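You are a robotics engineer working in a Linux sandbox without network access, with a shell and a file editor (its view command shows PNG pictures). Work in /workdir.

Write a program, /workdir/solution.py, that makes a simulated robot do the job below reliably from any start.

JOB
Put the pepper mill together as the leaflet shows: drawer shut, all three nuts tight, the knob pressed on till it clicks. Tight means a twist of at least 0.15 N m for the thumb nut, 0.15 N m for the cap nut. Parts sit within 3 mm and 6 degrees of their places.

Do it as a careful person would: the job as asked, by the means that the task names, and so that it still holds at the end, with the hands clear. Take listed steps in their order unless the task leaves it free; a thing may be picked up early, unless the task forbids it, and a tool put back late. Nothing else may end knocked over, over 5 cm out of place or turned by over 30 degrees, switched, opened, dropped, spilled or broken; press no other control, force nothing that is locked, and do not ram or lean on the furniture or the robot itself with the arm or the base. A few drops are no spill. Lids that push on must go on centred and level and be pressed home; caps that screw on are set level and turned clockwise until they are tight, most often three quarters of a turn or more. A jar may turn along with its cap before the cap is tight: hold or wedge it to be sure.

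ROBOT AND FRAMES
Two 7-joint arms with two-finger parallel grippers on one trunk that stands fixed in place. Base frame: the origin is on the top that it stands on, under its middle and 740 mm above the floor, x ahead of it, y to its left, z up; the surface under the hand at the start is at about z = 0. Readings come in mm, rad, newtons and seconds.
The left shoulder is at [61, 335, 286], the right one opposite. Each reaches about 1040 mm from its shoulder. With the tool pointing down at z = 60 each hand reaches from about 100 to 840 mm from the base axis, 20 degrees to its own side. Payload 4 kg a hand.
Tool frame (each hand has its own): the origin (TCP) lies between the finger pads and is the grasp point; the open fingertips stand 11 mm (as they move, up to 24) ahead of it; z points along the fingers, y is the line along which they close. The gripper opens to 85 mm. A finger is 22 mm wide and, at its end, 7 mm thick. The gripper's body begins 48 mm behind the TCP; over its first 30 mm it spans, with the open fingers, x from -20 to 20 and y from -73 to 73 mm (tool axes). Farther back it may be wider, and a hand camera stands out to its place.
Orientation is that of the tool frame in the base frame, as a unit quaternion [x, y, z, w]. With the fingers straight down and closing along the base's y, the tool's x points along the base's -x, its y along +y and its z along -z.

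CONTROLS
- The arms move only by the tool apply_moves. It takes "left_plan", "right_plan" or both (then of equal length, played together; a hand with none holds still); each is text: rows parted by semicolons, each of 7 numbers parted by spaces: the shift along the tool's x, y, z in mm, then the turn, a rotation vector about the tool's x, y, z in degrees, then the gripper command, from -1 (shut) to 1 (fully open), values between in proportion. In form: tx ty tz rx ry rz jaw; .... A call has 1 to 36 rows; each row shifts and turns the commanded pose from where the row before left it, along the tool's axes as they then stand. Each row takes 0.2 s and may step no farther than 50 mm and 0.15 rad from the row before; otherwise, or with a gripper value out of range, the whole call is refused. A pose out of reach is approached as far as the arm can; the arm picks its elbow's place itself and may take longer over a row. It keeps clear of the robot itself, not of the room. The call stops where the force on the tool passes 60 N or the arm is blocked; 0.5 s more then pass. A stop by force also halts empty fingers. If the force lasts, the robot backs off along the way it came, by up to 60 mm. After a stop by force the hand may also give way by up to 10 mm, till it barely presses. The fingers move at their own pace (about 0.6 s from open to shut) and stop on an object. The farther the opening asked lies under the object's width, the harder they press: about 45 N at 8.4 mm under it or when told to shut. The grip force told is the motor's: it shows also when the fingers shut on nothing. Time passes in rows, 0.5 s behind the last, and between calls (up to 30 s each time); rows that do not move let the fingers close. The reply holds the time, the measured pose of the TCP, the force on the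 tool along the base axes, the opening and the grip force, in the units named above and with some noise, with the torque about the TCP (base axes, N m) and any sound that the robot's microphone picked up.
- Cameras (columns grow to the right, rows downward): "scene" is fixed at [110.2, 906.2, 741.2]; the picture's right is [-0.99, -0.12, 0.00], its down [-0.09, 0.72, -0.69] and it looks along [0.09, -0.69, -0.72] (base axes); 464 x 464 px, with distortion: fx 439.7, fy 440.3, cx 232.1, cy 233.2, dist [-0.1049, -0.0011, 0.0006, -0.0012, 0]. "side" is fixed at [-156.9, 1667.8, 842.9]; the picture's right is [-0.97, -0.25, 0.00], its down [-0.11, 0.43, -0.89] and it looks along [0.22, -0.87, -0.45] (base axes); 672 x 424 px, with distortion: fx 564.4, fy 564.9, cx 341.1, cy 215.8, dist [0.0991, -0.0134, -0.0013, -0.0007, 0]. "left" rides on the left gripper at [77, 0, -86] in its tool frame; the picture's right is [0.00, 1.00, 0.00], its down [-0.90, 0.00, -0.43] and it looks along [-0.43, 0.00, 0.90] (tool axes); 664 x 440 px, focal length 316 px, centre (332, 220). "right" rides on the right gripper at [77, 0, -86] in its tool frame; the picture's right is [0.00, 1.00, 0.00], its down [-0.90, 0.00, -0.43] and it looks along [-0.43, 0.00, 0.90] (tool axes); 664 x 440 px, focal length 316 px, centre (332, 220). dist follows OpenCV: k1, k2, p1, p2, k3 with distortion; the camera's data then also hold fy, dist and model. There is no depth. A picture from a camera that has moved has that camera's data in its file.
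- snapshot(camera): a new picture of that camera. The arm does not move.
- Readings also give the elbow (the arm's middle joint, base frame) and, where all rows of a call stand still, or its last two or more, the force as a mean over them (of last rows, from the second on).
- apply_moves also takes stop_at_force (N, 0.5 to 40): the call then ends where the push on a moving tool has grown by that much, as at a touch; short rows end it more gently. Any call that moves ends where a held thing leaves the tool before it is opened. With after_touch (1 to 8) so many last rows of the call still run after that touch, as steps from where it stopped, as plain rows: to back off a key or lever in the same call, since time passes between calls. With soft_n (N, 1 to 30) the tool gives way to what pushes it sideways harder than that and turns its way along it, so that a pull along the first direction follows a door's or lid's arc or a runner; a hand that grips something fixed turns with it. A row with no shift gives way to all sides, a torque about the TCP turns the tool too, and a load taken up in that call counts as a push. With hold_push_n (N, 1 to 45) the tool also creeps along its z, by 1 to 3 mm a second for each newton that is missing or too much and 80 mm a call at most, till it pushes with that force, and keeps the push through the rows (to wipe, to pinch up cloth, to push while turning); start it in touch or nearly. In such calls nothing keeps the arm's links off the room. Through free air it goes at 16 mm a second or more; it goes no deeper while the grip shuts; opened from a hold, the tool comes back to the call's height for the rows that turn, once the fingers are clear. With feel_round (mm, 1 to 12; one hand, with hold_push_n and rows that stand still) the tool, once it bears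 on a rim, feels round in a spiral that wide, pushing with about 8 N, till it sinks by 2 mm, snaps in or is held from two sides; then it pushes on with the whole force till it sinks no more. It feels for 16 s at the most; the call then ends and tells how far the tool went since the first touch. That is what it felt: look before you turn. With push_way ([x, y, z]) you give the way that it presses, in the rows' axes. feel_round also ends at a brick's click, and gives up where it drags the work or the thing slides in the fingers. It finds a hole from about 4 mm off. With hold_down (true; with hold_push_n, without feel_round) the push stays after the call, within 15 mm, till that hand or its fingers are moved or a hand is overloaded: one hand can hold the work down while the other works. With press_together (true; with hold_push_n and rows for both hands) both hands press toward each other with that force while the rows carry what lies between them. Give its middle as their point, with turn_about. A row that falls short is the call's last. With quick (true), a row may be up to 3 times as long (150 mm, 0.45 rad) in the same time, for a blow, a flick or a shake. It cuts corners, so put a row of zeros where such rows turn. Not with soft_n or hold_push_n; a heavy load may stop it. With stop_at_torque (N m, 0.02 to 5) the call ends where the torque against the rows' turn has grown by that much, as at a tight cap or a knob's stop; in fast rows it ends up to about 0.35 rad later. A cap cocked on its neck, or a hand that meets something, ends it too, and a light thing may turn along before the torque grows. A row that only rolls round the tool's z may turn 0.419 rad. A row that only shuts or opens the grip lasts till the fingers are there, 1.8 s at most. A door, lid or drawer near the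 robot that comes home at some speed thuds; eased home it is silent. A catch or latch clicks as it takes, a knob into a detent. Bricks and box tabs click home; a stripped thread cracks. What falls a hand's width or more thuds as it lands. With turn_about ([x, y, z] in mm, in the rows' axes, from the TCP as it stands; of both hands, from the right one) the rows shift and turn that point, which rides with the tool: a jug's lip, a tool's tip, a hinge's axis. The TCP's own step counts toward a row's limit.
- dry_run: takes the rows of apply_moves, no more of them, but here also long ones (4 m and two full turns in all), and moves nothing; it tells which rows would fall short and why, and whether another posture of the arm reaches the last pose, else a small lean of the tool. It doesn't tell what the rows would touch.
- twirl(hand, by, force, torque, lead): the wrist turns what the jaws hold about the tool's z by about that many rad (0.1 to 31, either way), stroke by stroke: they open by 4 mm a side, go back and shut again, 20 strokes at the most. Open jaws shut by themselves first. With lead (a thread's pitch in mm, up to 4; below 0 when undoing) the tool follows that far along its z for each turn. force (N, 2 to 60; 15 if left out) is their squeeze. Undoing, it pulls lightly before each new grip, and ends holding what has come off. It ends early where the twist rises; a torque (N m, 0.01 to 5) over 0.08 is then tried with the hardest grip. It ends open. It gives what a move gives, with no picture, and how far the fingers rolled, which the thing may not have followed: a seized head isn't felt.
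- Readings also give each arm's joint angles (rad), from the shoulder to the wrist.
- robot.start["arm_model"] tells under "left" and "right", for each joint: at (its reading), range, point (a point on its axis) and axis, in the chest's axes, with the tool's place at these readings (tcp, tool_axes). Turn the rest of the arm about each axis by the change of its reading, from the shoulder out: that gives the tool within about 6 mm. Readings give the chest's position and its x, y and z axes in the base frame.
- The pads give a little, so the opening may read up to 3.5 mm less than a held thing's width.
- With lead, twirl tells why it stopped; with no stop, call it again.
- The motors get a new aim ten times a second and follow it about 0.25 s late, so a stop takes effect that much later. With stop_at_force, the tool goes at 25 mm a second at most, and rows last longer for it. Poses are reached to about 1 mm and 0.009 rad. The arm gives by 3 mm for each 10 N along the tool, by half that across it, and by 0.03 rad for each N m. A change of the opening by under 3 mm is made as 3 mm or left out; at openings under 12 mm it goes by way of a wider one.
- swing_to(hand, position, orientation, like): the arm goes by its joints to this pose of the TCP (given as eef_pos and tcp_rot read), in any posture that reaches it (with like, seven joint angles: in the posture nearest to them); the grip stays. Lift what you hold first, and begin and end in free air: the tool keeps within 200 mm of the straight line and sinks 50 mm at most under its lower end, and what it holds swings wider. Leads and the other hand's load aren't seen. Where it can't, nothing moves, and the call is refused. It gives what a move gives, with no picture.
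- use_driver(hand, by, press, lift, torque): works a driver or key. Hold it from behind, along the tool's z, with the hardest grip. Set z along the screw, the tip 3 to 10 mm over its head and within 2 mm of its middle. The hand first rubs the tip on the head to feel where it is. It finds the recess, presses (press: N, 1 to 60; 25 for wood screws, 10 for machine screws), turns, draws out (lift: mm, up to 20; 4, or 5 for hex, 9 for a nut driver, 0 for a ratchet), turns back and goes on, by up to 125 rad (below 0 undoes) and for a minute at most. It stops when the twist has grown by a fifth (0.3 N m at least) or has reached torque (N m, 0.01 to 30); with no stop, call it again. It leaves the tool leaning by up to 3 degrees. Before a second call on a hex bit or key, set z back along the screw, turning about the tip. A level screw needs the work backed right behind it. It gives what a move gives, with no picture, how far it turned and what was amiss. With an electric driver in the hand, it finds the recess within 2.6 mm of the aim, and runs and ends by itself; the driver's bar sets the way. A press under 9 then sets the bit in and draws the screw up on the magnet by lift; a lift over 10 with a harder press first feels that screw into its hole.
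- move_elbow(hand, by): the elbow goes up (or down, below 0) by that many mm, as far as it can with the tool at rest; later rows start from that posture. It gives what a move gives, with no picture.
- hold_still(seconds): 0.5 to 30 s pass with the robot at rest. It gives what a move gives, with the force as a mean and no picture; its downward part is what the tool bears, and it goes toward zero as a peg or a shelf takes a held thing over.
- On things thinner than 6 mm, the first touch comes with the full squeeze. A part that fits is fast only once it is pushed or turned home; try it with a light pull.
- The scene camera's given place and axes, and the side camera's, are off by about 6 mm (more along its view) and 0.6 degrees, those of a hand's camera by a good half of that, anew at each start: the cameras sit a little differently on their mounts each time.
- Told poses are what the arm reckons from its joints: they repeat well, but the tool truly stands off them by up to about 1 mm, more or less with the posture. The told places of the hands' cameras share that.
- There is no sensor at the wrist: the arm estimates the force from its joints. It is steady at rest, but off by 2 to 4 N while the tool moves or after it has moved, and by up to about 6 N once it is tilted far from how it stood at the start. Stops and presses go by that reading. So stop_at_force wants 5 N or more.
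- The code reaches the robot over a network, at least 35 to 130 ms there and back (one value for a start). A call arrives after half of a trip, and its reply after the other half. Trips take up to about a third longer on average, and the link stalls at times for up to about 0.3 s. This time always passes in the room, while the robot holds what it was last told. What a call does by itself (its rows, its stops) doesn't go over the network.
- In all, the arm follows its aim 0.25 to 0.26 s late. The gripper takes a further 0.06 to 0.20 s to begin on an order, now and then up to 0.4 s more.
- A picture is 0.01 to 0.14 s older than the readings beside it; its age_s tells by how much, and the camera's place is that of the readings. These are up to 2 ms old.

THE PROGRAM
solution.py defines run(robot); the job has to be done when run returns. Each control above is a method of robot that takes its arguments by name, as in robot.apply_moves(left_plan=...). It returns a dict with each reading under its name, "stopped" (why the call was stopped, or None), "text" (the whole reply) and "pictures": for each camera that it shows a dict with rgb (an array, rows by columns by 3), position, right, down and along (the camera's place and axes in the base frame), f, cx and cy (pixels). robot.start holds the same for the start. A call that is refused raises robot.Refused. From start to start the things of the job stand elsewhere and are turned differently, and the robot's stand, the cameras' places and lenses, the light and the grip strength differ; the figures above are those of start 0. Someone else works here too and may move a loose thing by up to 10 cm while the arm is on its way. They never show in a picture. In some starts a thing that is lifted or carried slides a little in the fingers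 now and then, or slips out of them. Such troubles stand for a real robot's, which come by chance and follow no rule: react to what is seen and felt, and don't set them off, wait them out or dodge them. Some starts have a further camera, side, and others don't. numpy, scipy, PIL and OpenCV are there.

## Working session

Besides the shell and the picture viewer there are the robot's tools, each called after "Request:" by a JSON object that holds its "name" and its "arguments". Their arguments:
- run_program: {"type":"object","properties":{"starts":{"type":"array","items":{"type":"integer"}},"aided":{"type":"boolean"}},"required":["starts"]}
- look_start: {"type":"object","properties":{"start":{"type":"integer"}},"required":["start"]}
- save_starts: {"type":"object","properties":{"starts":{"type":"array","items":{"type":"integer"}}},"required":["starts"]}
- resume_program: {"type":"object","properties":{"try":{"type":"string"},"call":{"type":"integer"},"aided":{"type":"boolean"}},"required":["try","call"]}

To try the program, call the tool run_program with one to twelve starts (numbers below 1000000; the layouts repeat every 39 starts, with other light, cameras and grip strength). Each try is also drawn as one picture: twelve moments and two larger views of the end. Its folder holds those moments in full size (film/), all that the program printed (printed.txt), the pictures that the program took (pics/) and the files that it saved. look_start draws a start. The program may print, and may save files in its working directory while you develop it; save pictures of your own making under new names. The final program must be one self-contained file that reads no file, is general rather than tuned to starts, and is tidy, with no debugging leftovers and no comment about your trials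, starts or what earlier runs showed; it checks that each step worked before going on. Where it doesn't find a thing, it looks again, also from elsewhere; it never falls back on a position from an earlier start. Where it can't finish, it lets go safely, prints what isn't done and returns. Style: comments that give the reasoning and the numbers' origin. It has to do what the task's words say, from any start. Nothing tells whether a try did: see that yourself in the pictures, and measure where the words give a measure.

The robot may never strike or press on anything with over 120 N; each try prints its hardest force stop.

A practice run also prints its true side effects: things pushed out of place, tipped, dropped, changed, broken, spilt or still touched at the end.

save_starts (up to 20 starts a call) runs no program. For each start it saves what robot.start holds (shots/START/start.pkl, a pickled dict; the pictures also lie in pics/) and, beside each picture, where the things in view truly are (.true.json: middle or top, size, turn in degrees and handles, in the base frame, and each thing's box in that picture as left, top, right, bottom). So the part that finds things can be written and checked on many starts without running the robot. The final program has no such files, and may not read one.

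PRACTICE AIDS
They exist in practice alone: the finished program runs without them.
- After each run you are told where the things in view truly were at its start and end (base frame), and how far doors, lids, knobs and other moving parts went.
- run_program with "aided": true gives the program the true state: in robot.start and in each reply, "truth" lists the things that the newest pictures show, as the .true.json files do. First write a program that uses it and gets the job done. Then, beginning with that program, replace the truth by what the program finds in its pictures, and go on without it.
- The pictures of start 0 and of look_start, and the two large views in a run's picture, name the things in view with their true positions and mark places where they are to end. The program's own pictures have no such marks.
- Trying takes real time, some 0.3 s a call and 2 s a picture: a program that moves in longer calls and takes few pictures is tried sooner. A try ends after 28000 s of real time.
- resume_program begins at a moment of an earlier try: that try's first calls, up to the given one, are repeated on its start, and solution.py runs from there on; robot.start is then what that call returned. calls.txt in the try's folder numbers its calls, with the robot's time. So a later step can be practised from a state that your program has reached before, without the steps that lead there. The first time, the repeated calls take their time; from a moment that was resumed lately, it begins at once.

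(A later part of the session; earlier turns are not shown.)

```bash
cd /workdir; cat src/60_find.py
```

```text
# ----------------------------------------------------------------------------
# Looking for things, and keeping track of them
# ----------------------------------------------------------------------------

# Places to look from: mm from the shoulder, height, and tilt of the tool.
LOOKOUTS = [(330, 420, 25), (480, 330, 15), (330, 300, 0), (600, 260, 15)]


def first_look(room):
    """Finds the leaflet, and with it the wall. Till then each arm keeps to the bearing on which it already lies."""
    bearings, views = [], []
    for hand in room.hands:
        out = (hand.tool[:3, 3] - hand.arm.shoulder)[:2]
        bearings.append(heading(out))
        hand.line(pose(hand.outward(heading(out), min(norm(out), 330), 440)[:3, 3], hand.aim[:3, :3]))
    for inward in (0, 25):
        for hand, bearing in zip(room.hands, bearings):
            hand.travel(hand.posture(hand.outward(bearing - inward * np.sign(hand.arm.shoulder[1]), 330, 450, 40)))
            views.append(hand.look())
            room.tables.setdefault(hand.name, table_tone(views[-1]))
        room.leaflet = find_leaflet(room, views)
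        if room.leaflet is not None:
            for view in views:
                spot(room, view)
            return
    raise Trouble("the leaflet is not to be seen")


def sightlines(room, camera, points):
    """How well a camera sees each point of the table, from 0 to 1."""
    eye, local = camera[:3, 3], carry(inv(camera), points)
    pixels, far = project(local), norm(local)
    # Rows from 270 on hold the fingers. At 700 mm a nut is down to 10 pixels.
    seen = (local[:, 2] > 50) & ((pixels > 25) & (pixels < (FRAME[0] - 25, 270))).all(1) & (eye[2] > 0.55 * far)
    way = points[seen, None] + (eye - points[seen])[:, None] * np.linspace(0.03, 0.7, 10)[:, None]
    gaps = [room.from_furniture(way)] + [from_part(way, p) for p in room.resting() if p.shape.high[0] > 30]
    seen[seen] = np.min(gaps, 0).min(1) > 8
    return seen * np.clip((700 - far) / 300, 0, 1)


def search(room):
    """Looks from one place after another, always where most is still unseen, till every part is found."""
    missing = [p for p in room.parts.values() if not p.found]
    if not missing:
        return
    grid = carry(room.leaflet, block(np.arange(-640, 180, 30), np.arange(-690, 691, 30), [12]))
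    anywhere = 1 / (1 + off_centre(room, grid) ** 8)
    # What was moved or dropped most likely lies near where it was.
    likely = {p: anywhere / 50 + (0 if p.pose is None else 1 / (1 + (norm(grid[:, :2] - p.pose[:2, 3]) / 120) ** 4))
              for p in missing}
    lookouts = []
    for hand in room.hands:
        tools = [hand.outward(bearing, *place) for bearing in range(-140, 141, 20) for place in LOOKOUTS]
        lookouts += [(hand, T, q) for T, q, gap in zip(tools, *hand.rate(tools, gripper_balls(85))) if gap > 15]
    unseen = np.ones(len(grid))
    for looks in range(min(36, len(lookouts))):
        wanted = unseen * sum(likely[p] / likely[p].sum() for p in missing)
        sights = [sightlines(room, T @ MOUNT, grid) for _, T, _ in lookouts]
        k = np.argmax([s @ wanted / (5 + hand.effort(q)) for s, (hand, _, q) in zip(sights, lookouts)])
        hand, T, _ = lookouts.pop(k)
        for part in missing:  # what isn't soon found standing may have been knocked over
            part.unsure |= looks >= (16 if part.pose is None else 3)
        with suppress(Trouble):
            hand.go(T)
            hand.fingers(85)
            spot(room, hand.look())
            unseen *= 1 - 0.85 * sights[k]
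        missing = [p for p in missing if not p.found]
        if not missing:
            return
    raise Stuck("not found: " + ", ".join(p.name for p in missing))


def looking_from(eye, yaw, tilt):
    """The tool's pose for a camera at that place, which looks down or so many degrees toward the heading yaw."""
    tool = tool_down((0, 0, 0), yaw, tilt + 13)  # the middle of the free picture lies 13 degrees off the fingers' line
    return pose(eye - (tool @ MOUNT)[:3, 3]) @ tool


def look_aslant(room, part, bearings):
    """A close picture of a part from whichever of these bearings a hand gets to soonest."""
    point, options = carry(part.pose, part.shape.bulk), []
    for bearing, slope, facing in itertools.product(bearings, (42, 55), (-1, 1)):
        way = carry(turn(Z, bearing) @ turn(Y, -slope), X)
        eye = point + way * (170 + part.shape.radius)
        line = np.linspace(point + 10 * way, eye, 12)
        if min(room.from_furniture(line).min(), *(from_part(line, p).min() for p in room.resting([part]))) > 8:
            options.append(looking_from(eye, bearing + 90 + 90 * facing, facing * (90 - slope)))
    costs = []
    for hand in room.hands:
        Q, gaps = hand.rate(options, gripper_balls(85))
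        costs.append(np.where(gaps > 8, hand.effort(Q) + np.maximum(40 - gaps, 0) / 4 + room.whim(len(Q)), np.inf))
    if not np.isfinite(costs).any():
        raise Trouble(f"no place from which to look at the {part.name}")
    h, k = np.unravel_index(np.argmin(costs), np.shape(costs))
    room.hands[h].go(options[k])
    room.hands[h].fingers(85)
    return room.hands[h].look()


def settle_case(room):
    """The posts tell the case's sides from its ends, and the dark opening for the drawer its front from its back."""
    case = room.case
    for _ in range(3):
        view = look_aslant(room, case, yaw_of(case.pose) + np.add.outer([90, 270], [-28, -12, 12, 28]).ravel())
        others = screens(room, view, case)
        # The camera isn't calibrated yet, so the case may seem to stand some 4 mm high or low.
        share, T = best(fit(case.shape, case.pose @ turn(Z, angle), [view], (8, 8, 4, 0, 0, 4), (16, 10, 6, 3, 2),
                            others)[::-1] for angle in range(0, 360, 90))
        if share < 0.45:
            case.found = False
            raise Trouble("the case is not where it was")
        posts = [fit(case.shape, T @ turn(Z, angle), [view], (1, 1, 1, 0, 0, 0), (4, 2), others,
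                     lambda points: points[:, 2] > 72)[1] for angle in (0, 90)]
        T = T @ turn(Z, 90 * np.argmax(posts))
        _, y, z = carry(inv(T), view.camera[:3, 3])
        T = T @ turn(Z, 180 * (y > 0))
        rows = [[view.light_at(carry(T, block(xs, [-55], [level]))) for xs in (range(-30, 31, 5), (-50, -48, 48, 50))]
                for level in range(30, 43, 2)]
        dark = min(middle / rim for middle, rim in rows) < 0.75  # the opening has about half the light
        room.set_pose(case, on_table(case, T if dark else T @ turn(Z, 180)))
        if heading((abs(y) - 55, z - 25)) < 73:  # seen more steeply, it hides under the overhanging top
            return
    raise Trouble("the case's front is not to be told from its back")


def settle(room, part):
    """Tells how a fallen part lies, by trying every way on pictures from two sides."""
    views = [look_aslant(room, part, np.arange(0, 360, 30))]
    with suppress(Trouble):
        first = heading((views[0].camera - part.pose)[:3, 3])
        views.append(look_aslant(room, part, first + np.arange(70, 291, 20)))
    place, others, tried = carry(part.pose, part.shape.bulk)[:2], screens(room, views[0], part), []
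    for rest in part.rests:
        lying, turns = on_table(part, turn(rest.axis, rest.tipped) @ pose(-part.shape.bulk)), rest.tipped % 180 > 0
        for yaw in range(0, 360 if turns else part.symmetry or 1, 15 if part.shape.radius > 40 else 30):
            T, share = fit(part.shape, standing(*place, yaw) @ lying, views,
                           (6, 6, 0.1, 0, 0, 12 * bool(turns or part.symmetry)), (12, 7, 4, 2), others)
            tried.append((share, T))
    share, part.pose = best(tried)
    if share < 0.45:
        part.found = False
        raise Trouble(f"how the {part.name} lies is not to be made out")


def locate(room):
    """Makes sure that it is known where and how every part stands."""
    search(room)
    for part in room.parts.values():
        if part.unsure and part is not room.case:
            settle(room, part)
        elif part.unsure and not room.fitted():
            settle_case(room)
        part.unsure = False


def screens(room, view, part):
    """The shapes that may stand between a camera and a part."""
    near = [(p.shape, p.pose) for p in room.resting([part]) if norm(p.pose[:2, 3] - part.pose[:2, 3]) < 170]
    return near + [(h.load.shape, view.tool @ h.held) for h in room.hands if h.name == view.hand and h.load]


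def sight_loose(room, view, part):
    """Takes a part's place on the table anew, and that of any neighbour that was moved; how well its edges fit."""
    spot(room, view)
    # Half behind the fingers, or as steel in the hand's shadow, it can be told by its edges alone.
    turns, others = part.symmetry or 20 < lean(part.pose) < 175, screens(room, view, part)
    T, share = fit(part.shape, part.pose, [view], (6, 6, 0, 0, 0, 6 * bool(turns)), (9, 5, 3, 2), others)
    if share < 0.42:
        part.found = False
        raise Trouble(f"the {part.name} is not where it was")
    room.set_pose(part, T)
    # On their heads these two have much the same outline, but then their hole shows, with a third of the light.
    if part.name in ("cap nut", "knob") and lean(T) < 20:
        T, _ = fit(part.shape, on_table(part, T @ turn(Y, 180)), [view], (6, 6, 0, 0, 0, 0), (7, 4, 2), others)
        circle = np.array([carry(turn(Z, angle), X) for angle in range(0, 360, 30)])
        if view.light_at(carry(T, 1.3 * circle)) < 0.55 * view.light_at(carry(T, 5.5 * circle)):
            room.set_pose(part, T)
    return share


def sight_case(room, view, pivot=None):
    """Takes the case's place anew, as it slides at a light push, and that of the shaft's top, which has play.

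    pivot: a place on the case about which it may have been turned clockwise.
    """
    case, shaft, before, tried = room.case, room.parts["shaft"], room.case.pose, []
    for angle in [0] if pivot is None else range(0, -270, -8):
        room.set_pose(case, before @ pivot @ turn(Z, angle) @ inv(pivot) if angle else before)
        tried.append(fit(case.shape, case.pose, [view], (5, 5, 0, 0, 0, 3), (14, 8, 5, 3, 2),
                         screens(room, view, case))[::-1])
        if tried[-1][0] > 0.75:
            break
    share, T = best(tried)
    case.found, case.seen_from = share > 0.55, 0.0
    room.set_pose(case, T if case.found else before)
    if not case.found:
        spot(room, view)
        raise Trouble("the case is not where it was")
    if shaft.seat is not None and room.parts["crank"].seat is None:
        T, share = fit(shaft.shape, shaft.pose, [view], (0.3, 0.3, 0, 0, 0, 0), (3, 2), screens(room, view, shaft),
                       only=lambda points: points[:, 2] > SQUARE_TOP - SHAFT_FOOT + 2)
        if share > 0.6:
            room.set_seat(shaft, inv(case.pose) @ T)


def sight_load(hand, view):
    """Measures how a part sits in the fingers; whether that is as it was taken, within a little."""
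    part, tool = hand.load, view.tool
    # The pads centre it and keep it square to them: it can only slide and turn in their plane.
    T, share = fit(part.shape, tool @ hand.held, [view], (2, 0.5, 0.2, 0.3, 0.3, 0.5), (5, 3, 2), axes=tool[:3, :3])
    pivot = shift(z=tip_ahead(hand.opening) - 6)
    starts = [tool @ shift(x, 0, z) @ pivot @ turn(Y, angle) @ inv(pivot) @ hand.held
              for x, z in ((0, 0), (0, 4), (-4, 2), (4, 2)) for angle in (0, -12, 12)]
    most, loose = best(fit(part.shape, start, [view], (4, 0.5, 4, 0.3, 10, 0.5), (6, 3, 2), axes=tool[:3, :3])[::-1]
                       for start in starts[:1 if share > 0.75 else None])
    gripped = carry(inv(hand.held), pivot[:3, 3])
    slid = most > share + 0.15 and (norm(carry(loose, gripped) - carry(T, gripped)) > 3 or lean(inv(T) @ loose) > 4.5)
    # To the slanting camera a slide along the fingers looks like one across; a small part is taken to within 0.9 mm.
    shifted = abs((inv(tool) @ T - hand.held)[0, 3]) > (1.2 if part.ledges else 4)
    hand.held = inv(tool) @ (loose if slid or most > share + 0.27 else T)
    return most > 0.5 and not (slid or shifted)


def sight_fitted(room, view, part, freedom, seats=None):
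    """A fitted part's pose in the case's frame as the picture shows it, sought from these seats; or None."""
    def stands_out(points):  # the rest of it is sunk among the other parts, whose edges would mislead
        return points[:, 1] < -50 if part.name == "drawer" else points[:, 2] > part.tips - 2

    starts = [room.case.pose @ seat for seat in seats or [part.seat]]
    share, T = best(fit(part.shape, start, [view], freedom, (6, 4, 3, 2), screens(room, view, part), stands_out,
                        start[:3, :3])[::-1] for start in starts)
    return inv(room.case.pose) @ T if share > 0.5 else None


def look_down(room, hand, place):
    """A picture from straight above a place on the case, in which a wrong height makes no error sideways."""
    eye = carry(room.case.pose, place) + 165 * Z
    hand.go(looking_from(eye, heading(room.case.pose[:3, 3] - hand.arm.shoulder), 0))
    hand.fingers(60)
    view = hand.look()
    sight_case(room, view)
    return view


def crank_at(yaw):
    """The crank's pose on the case for a heading. Its weight leans the shaft that way by half the play."""
    return turn(Z, yaw) @ shift(1.3, 0, SQUARE_FOOT)


def sight_crank(room, view):
    """Takes the crank's heading on the case anew. Till the cap nut is tight, its end hangs by up to 12 degrees."""
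    crank = room.parts["crank"]
    others, droops = screens(room, view, crank), (2,) if room.parts["cap nut"].done else (2, 7, 11.5)
    for angles in ((0, -5, 5), range(10, 351, 10)):
        starts = [crank_at(yaw_of(crank.seat) + angle) @ turn(Y, droop) for angle in angles for droop in droops]
        share, T = best(fit(crank.shape, room.case.pose @ start, [view], (1.5, 1.5, 1, 0.1, 0.1, 6), (12, 7, 4, 2),
                            others)[::-1] for start in starts)
        if share > 0.55:
            return room.set_seat(crank, crank_at(yaw_of(inv(room.case.pose) @ T)))
    raise Trouble("the crank does not show")


def sight_tip(room, view, near):
    """Where the pin or the shaft's end is, within 6 mm of a place on the case: it is a grey spot in the red crank."""
    offsets = np.arange(-14, 14.1, 0.2)
    cells = block(offsets, offsets, [0]).reshape(len(offsets), -1, 3)
    red = sample(tones(view), view.pixels(carry(room.case.pose, near + cells)))[..., 0]
    greyer = ndimage.gaussian_filter(red, 18) - ndimage.gaussian_filter(red, 10)
    within = norm(cells) < 6
    return near + cells[within][greyer[within].argmax()]


def calibrate(room):
    """Finds how each camera sits on its hand: seen from all sides, the case must stay in one place."""
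    case = room.case
    for hand in sorted(room.hands, key=lambda h: h.parked):
        x, y = case.pose[:2, 3]
        bearing, views = heading((x, y) - hand.arm.shoulder[:2]), []
        tools = [tool_down((x, y, z), bearing + roll) for roll, z in ((-135, 170), (-45, 220), (45, 170), (135, 220))]
        Q, gaps = hand.rate(tools, gripper_balls(85))
        if hand.calibrated or gaps.min() < 10:
            continue
        for tool in tools if hand.effort(Q[0]) < hand.effort(Q[-1]) else tools[::-1]:
            hand.go(tool)
            hand.fingers(85)
            views.append(hand.look())
        T, shares = fit_mount(case.shape, case.pose, views, (16, 10, 6, 4, 3, 2, 2))
        if len(shares) < 4 or min(shares) < 0.6:
            room.mounts[hand.name], case.found = MOUNT.copy(), False
            raise Trouble("the case did not show in one place from all sides")
        room.set_pose(case, T)
        hand.calibrated, case.seen_from = True, 0.0
```

```bash
cd /workdir; cat src/70_handle.py src/90_run.py; cat dev/t6.py dev/logwrap.py
```

```text
# ----------------------------------------------------------------------------
# Taking parts up and putting them down
# ----------------------------------------------------------------------------

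FAR, NEAR = 100.0, 40.0  # mm back along the fingers from which a part is looked at before it is gripped
SPARE = 16.0             # the fingers come down this much wider than the part

Grasp = namedtuple("Grasp", "tool width")  # the tool's pose in the part's frame


def fitting_grasps(part):
    """The grips from straight above with which a part can be put into the mill."""
    point, width, across = part.holds[0]
    yaws = np.arange(0, 360, 15) if across is None else heading(across) + np.array([-90, 90])
    if part.name == "drawer":  # with the camera over it, the drawer would hide the case
        yaws = yaws[:1]
    return [Grasp(tool_down((*point[:2], part.tips), yaw) @ shift(z=-tip_ahead(width)), width) for yaw in yaws]


def any_grasps(part):
    """All grips with level pads on a part as it stands or lies, each with the tool's tilt."""
    for point, width, across in part.holds:
        line = np.cross(Z, part.pose[:3, 2]) if across is None else part.pose[:3, :3] @ across
        if abs(line[2]) > 0.3:
            continue
        # The smallest parts are about as long as wide, so even lying they can be gripped from any side.
        yaws = heading(line) + np.arange(-90, 270, 20 if norm(line) < 0.3 or part.shape.radius < 20 else 180)
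        for yaw, tilt in itertools.product(yaws, (0, 15, -15, 30, -30, -40, 45, 60, 70)):
            for aside, deep in ((0, 5), (0, 2.5), (7 * np.sign(tilt), 5), (7 * np.sign(tilt), 1.5)):
                tool = tool_down(carry(part.pose, point), yaw, tilt) @ shift(aside, 0, deep - tip_ahead(width))
                yield Grasp(inv(part.pose) @ tool, width), tilt


def reach_in(hand, part, tools, width, but=()):
    """What each pose of the fingers round a part costs, in seconds; endless where they can't get in."""
    balls = gripper_balls(min(width + SPARE, 85))
    rated = [hand.rate(np.array(tools) @ shift(z=-back), balls, [part, *but]) for back in (0, 20, NEAR)]
    Q, gaps = rated[-1][0], np.min([gaps for _, gaps in rated], 0)
    # A tight fit between neighbours, and a wrist wound far round, are worth some seconds to avoid.
    return np.where(gaps > 0.5, hand.effort(Q) + np.abs(Q[:, 6]) + 0.5 * np.maximum(15 - gaps, 0), np.inf)


def fits_round(part, grasp):
    """Whether the part itself leaves room for the open fingers on their way in, and for the hand behind them."""
    points, tip = carry(inv(grasp.tool), part.shape.samples[:, 0]), tip_ahead(grasp.width)
    aside, out, back = np.abs(points[:, 0]), np.abs(points[:, 1]) - grasp.width / 2, tip - points[:, 2]
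    under_fingers = (aside < 10.5) & (out > SPARE / 2 - 3) & (out < SPARE / 2 + 8) & (back > 0)
    return not (under_fingers | (aside < 20) & (out < 35) & (back > 62) | (aside < 40) & (back > 80)).any()


def rate_grasps(hand, part, grasps):
    tools, widths = (np.array(c) for c in zip(*grasps))
    costs = np.where([fits_round(part, grasp) for grasp in grasps], hand.room.whim(len(grasps)), np.inf)
    for width in set(widths):
        same = widths == width
        costs[same] += reach_in(hand, part, part.pose @ tools[same], width)
    return costs


def take(room, hand, part, grasp):
    """Looks at a part twice on the way in, grips it and lifts it."""
    def at(back):
        return part.pose @ grasp.tool @ shift(z=-back)

    hand.back_out()
    hand.fingers(grasp.width + SPARE)
    backs = (FAR, NEAR) if hand.rate(at(FAR), hand.carried())[1][0] > 5 else (NEAR,)
    hand.go(at(backs[0]))
    for back in backs:
        planned = at(0)
        sight_loose(room, hand.look(at(back)), part)
        if norm((inv(planned) @ at(0))[:3, 3]) > 15 or lean(inv(planned) @ at(0)) > 10 \
                or abs(yaw_of(inv(planned) @ at(0))) > 20 or np.isinf(rate_grasps(hand, part, [grasp])[0]):
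            raise Trouble(f"the {part.name} or a neighbour of it has been moved")
    hand.line(at(NEAR - 5))
    hand.way_out = at(NEAR)[:3, 3]
    hand.reach(at(0), f"the {part.name}")
    hand.fingers(0)
    if not -4.5 < hand.opening - grasp.width < 2:
        hand.fingers(grasp.width + SPARE)
        part.found = False
        raise Trouble(f"the fingers did not close on the {part.name} as they should")
    hand.load, hand.gripped = part, hand.opening
    # The pads have centred the part between them; along the other two axes it is where it stood.
    off = (inv(hand.tool) @ at(0))[:3, 3]
    hand.held = shift(off[0], 0, off[2]) @ inv(grasp.tool)
    hand.back_out()


def let_go(hand, spare=SPARE):
    part, hand.load = hand.load, None
    part.pose = hand.tool @ hand.held
    hand.fingers(hand.gripped + spare)


def put_down(room, hand, T):
    """Sets the load on the table in that pose, by touch."""
    part = hand.load
    hand.go(T @ inv(hand.held) @ shift(z=-NEAR))
    sight_load(hand, hand.look())
    hand.line(shift(z=10) @ T @ inv(hand.held), 10)
    hand.line(shift(z=-2) @ T @ inv(hand.held), 1.5, stop_at_force=6)
    let_go(hand)
    room.set_pose(part, T)
    hand.back_out()
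    part.unsure = lean(hand.tool @ turn(X, 180)) > 25 or lean(T) > 20  # so it may have tipped or rolled
    part.unsure |= sight_loose(room, hand.look(), part) < 0.75
    locate(room)


def from_table_edge(room, points):
    """How far within the stretch of table that is proven by what stands or stood on it."""
    room.proven += [p.pose[:2, 3] for p in room.resting()]
    feet = [(0, 0)] + [hand.arm.shoulder[:2] for hand in room.hands]
    ends = carry(room.leaflet, [(0, LEAFLET_HALF, 0), (0, -LEAFLET_HALF, 0)])[:, :2]
    hull = cv2.convexHull(np.r_[room.proven + feet, ends].astype(np.float32))
    return np.array([cv2.pointPolygonTest(hull, (float(x), float(y)), True) for x, y, _ in points])


# In the case's frame: its foot, and the lane before it in which the drawer and the fingers on its knob come in.
FOOT = np.array([-62, -62, -99]), np.array([62, 62, 999])
LANE = np.array([-49, -196, -99]), np.array([49, -62, 999])


def elbow_room(room, part, points):
    """Free mm round points where a part might be set down, the mill's own place kept free too."""
    gaps = [from_part(points, p) - 15 * (p is room.case) for p in room.resting([part])]
    if room.berth is not None:
        local = carry(inv(room.berth), points)
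        gaps += [from_box(local, *FOOT) - 30] + [from_box(local, *LANE)] * (part.name != "drawer")
    return np.min(gaps + [room.from_furniture(points) - 10], 0)


def free_places(room, part, attitude, near, takers):
    """Poses on the table, leaning as the attitude does, from which the part can be taken again; and their costs.

    takers: the pairs of a hand and a grip that it is meant for; without a grip, easy reach is enough.
    """
    attitude = on_table(part, pose(axes=attitude[:3, :3]) @ pose(-part.shape.middle))
    grid = block(np.arange(50, 700, 25), np.arange(-600, 601, 25), [5])
    least = (part.shape.high - part.shape.middle)[:2].min()
    grid = grid[(elbow_room(room, part, grid) > least + 18) & (from_table_edge(room, grid) > least - 15)]
    poses = np.reshape([standing(x, y, yaw) @ attitude for x, y, _ in grid for yaw in range(0, 360, 30)], (-1, 4, 4))
    corners = block(*np.linspace(part.shape.low, part.shape.high, 3).T)
    gaps = elbow_room(room, part, corners @ poses[:, :3, :3].transpose(0, 2, 1) + poses[:, None, :3, 3]).min(1)
    costs = norm(poses[:, :2, 3] - near[:2]) / 50 + 0.15 * np.maximum(50 - gaps, 0) + room.whim(len(poses))
    easy = {hand: np.abs(norm(poses[:, :2, 3] - hand.arm.shoulder[:2]) - 490) < 190 for hand, _ in takers}
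    order = [k for k in np.argsort(costs) if gaps[k] > 18 and any(near_enough[k] for near_enough in easy.values())]
    poses, costs = poses[order[:1200]], costs[order[:1200]]
    if len(poses) and takers[0][1] is not None:
        costs += np.min([reach_in(hand, part, poses @ grasp.tool, grasp.width) for hand, grasp in takers], 0) / 2
    return poses[np.isfinite(costs)], costs[np.isfinite(costs)]


def place_for(hand, part, grasp, poses, costs):
    """The best of these poses to which the hand can bring the part in that grip, if any."""
    costs = costs + reach_in(hand, part, poses @ grasp.tool, grasp.width)
    return poses[costs.argmin()] if np.isfinite(costs).any() else None


def ranked_grasps(room, part):
    """Hand, grip and tilt for each way to take a part that is open, the best first."""
    grasps, tilts = zip(*any_grasps(part))
    costs = np.array([rate_grasps(hand, part, grasps) for hand in room.hands]) + np.abs(tilts) / 6
    order = zip(*np.unravel_index(np.argsort(costs, None, kind="stable"), costs.shape))
    return [(room.hands[h], grasps[k], tilts[k]) for h, k in order if np.isfinite(costs[h, k])]


def restage(room, part, takers=(), neighbours=True):
    """Moves a part to a free place where the takers can get at it; one that lies is turned up on the way."""
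    rest = min(part.rests, key=lambda r: abs(r.tipped - lean(part.pose)))
    if rest is not UPRIGHT or not takers:
        takers = [(hand, None) for hand in dict(takers) or room.hands]
    # Where it lies too cramped for a grip that turns it up, it is first moved as it lies.
    backs = sorted({rest.back, 0}, reverse=True)
    for back, (hand, grasp, tilt) in itertools.product(backs, ranked_grasps(room, part)):
        for after in {tilt + back, tilt - back}:
            attitude = tool_down((0, 0, 0), 0, after) @ inv(grasp.tool)
            if -45 < after < 78 and abs(lean(attitude) - rest.tipped + back) < 6:
                T = place_for(hand, part, grasp, *free_places(room, part, attitude, part.pose[:3, 3], takers))
                if T is not None:
                    take(room, hand, part, grasp)
                    return put_down(room, hand, T)
    loose = [p for p in room.resting([part, room.case, *room.fitted()]) if norm((p.pose - part.pose)[:3, 3]) < 180]
    if not (neighbours and loose):
        raise Trouble(f"no way to move the {part.name}")
    restage(room, loose[np.argmin([norm((p.pose - part.pose)[:3, 3]) for p in loose] + 20 * room.whim(len(loose)))],
            neighbours=False)


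def unload(room, hand):
    """Sets down what a hand still holds after a miss, to take it afresh."""
    part = hand.load
    hand.back_out()
    now = hand.aim @ hand.held
    rest = min(part.rests, key=lambda r: lean(now @ turn(r.axis, -r.tipped)))
    places = free_places(room, part, turn(rest.axis, rest.tipped), now[:3, 3], [(hand, None)])
    T = place_for(hand, part, Grasp(inv(hand.held), hand.gripped), *places)
    put_down(room, hand, part.pose if T is None else T)


def fetch(room, part, goals):
    """Takes a part in a grip that can fit it. goals(held) gives the part's poses at the mill, one of which must do."""
    mill = [room.case, *room.fitted()]
    for _ in range(6):
        grasps = fitting_grasps(part)
        there = np.array([[reach_in(hand, part, [T @ g.tool for T in goals(inv(g.tool))], g.width, mill).min()
                           for g in grasps[:2]] * (len(grasps) // len(grasps[:2])) for hand in room.hands])
        if np.isinf(there).all():
            raise Trouble(f"no hand reaches the place of the {part.name}")
        costs = there / 4 + [rate_grasps(hand, part, grasps) for hand in room.hands]
        if lean(part.pose) < 20 and np.isfinite(costs.min()):
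            h, k = np.unravel_index(costs.argmin(), costs.shape)
            take(room, room.hands[h], part, grasps[k])
            return room.hands[h]
        restage(room, part, [(room.hands[h], grasps[k]) for h, k in np.argwhere(np.isfinite(there))
                             if part.symmetry or k % 6 == 0])
    raise Trouble(f"the {part.name} can't be got into a grip that fits it")


def attempt(room, step, *arguments, tries=10):
    """Runs a step. After a miss the hands set down what they hold, lost parts are sought, and it runs again."""
    for room.misses in range(tries):
        try:
            for hand in room.hands:
                if hand.load:
                    unload(room, hand)
            if room.leaflet is not None:
                locate(room)
            return step(room, *arguments)
        except Trouble as trouble:
            print(f"{step.__name__}: {trouble}")
    raise Stuck(f"{tries} tries at {step.__name__} have failed")


def build(room):
    attempt(room, first_look, tries=2)
    # A hand that can't get all round the case where it first stands is calibrated once it has been moved.
    for step in (calibrate, make_room, calibrate, slide_drawer):
        attempt(room, step)
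    for name in ("ring burr", "shaft", "hopper", "bridge"):
        attempt(room, stack, name)
    attempt(room, thumb_nuts)
    attempt(room, stack, "spacer")
    for step in (fit_crank, fit_cap, fit_knob, shut_drawer):
        attempt(room, step)


def run(robot):
    room = Room(robot)
    try:
        build(room)
    except Stuck as why:
        print(f"Stopping, as {why}. Not done:",
              ", ".join(p.name for p in room.parts.values() if not p.done and p is not room.case))
    for hand in room.hands:
        try:
            if hand.load:
                unload(room, hand)
            hand.park(room.other(hand).joints[None])
        except (Trouble, Stuck) as trouble:
            print(trouble)
# logging only: the truth is written beside what the program saw, and never used
SH=[]
_fit=fit
def fit(*a,**k):
    r=_fit(*a,**k);SH.append(round(r[1],2));return r
_sl,_sc,_sd,_sf,_fm,_sp,_se,_sec=sight_loose,sight_case,sight_load,sight_fitted,fit_mount,spot,settle,settle_case
def tyaw(p):
    t=truth_of(p);return round(wrap(yaw_of(p.pose)-t['yaw'],p.symmetry)) if t and p.symmetry else 0
def spot(room,view):
    was={p:(p.found,p.pose) for p in room.parts.values()};r=_sp(room,view);new=[]
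    for p in r:
        if not was[p][0] or norm((was[p][1]-p.pose)[:3,3])>8:
            d,tilt=off_truth(p,p.pose);new.append(p.name+('*' if was[p][0] else ''))
            if norm(d)>20 or tilt is None and LOG[0].truth or abs(tyaw(p))>15 and p.name!='case': note('BAD spot',p.name,d,tilt,tyaw(p))
    if new: note('spot',*new)
    return r
def settle(room,p):
    SH.clear()
    try: _se(room,p)
    finally: note('SETTLE',p.name,max(SH+[0]),'lean',round(lean(p.pose)),*off_truth(p,p.pose))
def settle_case(room):
    SH.clear()
    try: _sec(room)
    finally: note('front' if abs(tyaw(room.case))<10 else 'BAD front',SH,tyaw(room.case))
def fit_mount(sh,T,views,r):
    T,s=_fm(sh,T,views,r);note('calib',six(inv(MOUNT)@views[0].mounts[views[0].hand]),six(T),np.array(s));return T,s
def sight_loose(room,view,part):
    try: return _sl(room,view,part)
    finally: note('loose',part.name,SH[-1:],*off_truth(part,part.pose))
def sight_case(room,view,*a):
    SH.clear();T=room.case.pose
    try: _sc(room,view,*a)
    finally: s=room.parts['shaft'].seat;note('case',SH[:3],'moved',six(inv(T)@room.case.pose)[[0,1,5]],off_truth(room.case,room.case.pose)[0],'' if s is None else s[:2,3])
def sight_load(hand,view):
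    SH.clear();H=hand.held;ok=_sd(hand,view);d,tilt=off_truth(hand.load,view.tool@H)
    note('load',hand.load.name,ok,SH[0],max(SH[1:]),six(hand.held)[:3]-six(H)[:3],six(inv(H)@hand.held)[3:],'before',d,tilt,'after',off_truth(hand.load,view.tool@hand.held)[0])
    return ok
def sight_fitted(room,view,part,*a):
    SH.clear();r=_sf(room,view,part,*a);d,tilt=off_truth(part,part.pose)
    note('fitted',part.name,max(SH),None if r is None else six(inv(part.seat)@r),'true off',-d,tilt)
    return r
class Cap(BaseException): pass
_call=Hand.call
CAP=2200
def call(self,control,**k):
    if self.room.readings['time_s']-self.room.robot.start['time_s']>CAP: raise Cap()
    return _call(self,control,**k)
Hand.call=call
def main(L):
    try: _run(L)
    except Cap: _print('time cap');note('PRINT time cap')
_scr=sight_crank
def sight_crank(room,view):
    SH.clear();r=_scr(room,view);c=room.parts['crank'];note('crank',max(SH[:-1]),SH[-1],r[:2],yaw_of(c.seat),c.seat[:2,3],tyaw(c),(truth_of(c) or {}).get('tilt'));return r

import pickle, time, os, traceback
class LogRobot:
    def __init__(s, robot):
        s.r=robot; s.start=dict(robot.start); s.Refused=robot.Refused; s.n=0; s.f=open('log.txt','w',buffering=1); s.pics=[]; s.room=None
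        if 'arm_model' not in s.start: s.start['arm_model']=pickle.load(open('/workdir/shots/0/start.pkl','rb'))['arm_model']
        s.st=s.start; s.truth=s.start.get('truth'); s.t0=time.time(); os.makedirs('v',exist_ok=True)
    def note(s,*a): s.f.write('   # '+' '.join(str(np.round(x,2).tolist()) if isinstance(x,(np.ndarray,float,np.floating)) else str(x) for x in a)+'\n')
    def __getattr__(s,name):
        def f(**k):
            try: r=getattr(s.r,name)(**k)
            except s.Refused as e: s.note('REFUSED',name,e); raise
            s.n+=1
            if r.get('truth'): s.truth=r['truth']
            if name=='snapshot':
                h=k['camera'];P=dict(r['pictures'][h]);P.update(hand=h,truth=r.get('truth'),opening=s.st.get(h+'_width'),n=s.n,state={a:b for a,b in s.st.items() if a not in('pictures','text','truth','arm_model')})
                if s.room:
                    P['mounts']={a:b.copy() for a,b in s.room.mounts.items()};P['leaflet']=s.room.leaflet
                    P['parts']={p.name:(p.pose,p.found,p.seat) for p in s.room.parts.values()};P['stack']=[f.name for f in traceback.extract_stack()[:-2] if f.name in globals()][2:];P['target']=target();P['loads']={x.name:(x.load.name,x.held) for x in s.room.hands if x.load}
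                pickle.dump(P,open('v/%04d.pkl'%s.n,'wb'));s.f.write('%d snap %s\n'%(s.n,h));return r
            s.st=r;h=k.get('hand') or ('left' if 'left_plan' in k else 'right')
            ex=[l for l in r['text'].split('\n') if not l.startswith(('time_s','left_','right_','chest','left joints','right joints','hardest','stops so'))]
            o={a:(round(b,2) if isinstance(b,float) else b) for a,b in k.items() if a not in('hand','left_plan','right_plan','position','orientation','like')}
            R=Rotation.from_quat(r[h+'_tcp_rot']).as_matrix();q=r[h+'_joint angles']
            s.f.write('%d %.0fs %s %s %s%s yaw%.1f tilt%.1f F%s Tz%.2f w%.1f q3=%.2f q7=%.2f %s\n'%(s.n,r['time_s'],name[:5],h[0],o or '',r[h+'_eef_pos'],np.degrees(np.arctan2(R[1,0],R[0,0])),np.degrees(np.arccos(min(1,-R[2,2]))),r[h+'_ft_force'],r[h+'_wrist_torque'][2],r[h+'_width'],q[2],q[6],' | '.join(ex) and '!! '+' | '.join(ex)))
            return r
        return f
LOG=[None]
def note(*a):
    if LOG[0]: LOG[0].note(*a)
def six(T): return np.r_[T[:3,3],np.degrees(Rotation.from_matrix(T[:3,:3]).as_euler('xyz'))]
def true_pose(t,part): return standing(*t['centre'][:2],t['yaw'],t['foot_top_z'][0])@shift(*-part.shape.middle[:2])
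NM={'case':'mill case','drawer':'mill drawer','shaft':'burr shaft','bridge':'bridge bar','spacer':'spacer sleeve','knob':'wooden knob'}
def truth_of(part,near=None):
    c=[t for t in LOG[0].truth or [] if t['name']==NM.get(part.name,part.name.rstrip(' 12'))]
    near=part.pose if near is None else near
    return min(c,key=lambda t:0 if near is None else norm(np.array(t['centre'])-carry(near,part.shape.middle))) if c else None
def off_truth(part,T):
    t=truth_of(part,T)
    return (np.round(carry(T,part.shape.middle)-t['centre'],1),t['tilt']) if t else (np.zeros(3),None)
def target():
    import sys;f=sys._getframe()
    while f:
        for k in('part','nut'):
            if isinstance(f.f_locals.get(k),Part): return f.f_locals[k].name
        f=f.f_back
_Room,_run,_print,_attempt=Room,run,print,attempt
def Room(r): r.room=_Room(r);return r.room
NP=[0]
def print(*a):
    note('PRINT',*a);NP[0]+=1
    if NP[0]<4 or 'Not done' in str(a[0]): _print(*a)
def attempt(room,step,*a,**k): note('=====',step.__name__,*[getattr(x,'name',x) for x in a]);return _attempt(room,step,*a,**k)
def main(L): _run(L)
def run(robot):
    LOG[0]=L=LogRobot(robot)
    try: main(L)
    except Exception: L.note(traceback.format_exc());print(traceback.format_exc()[-300:])
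    L.note('real',time.time()-L.t0,'cpu',time.process_time())
```

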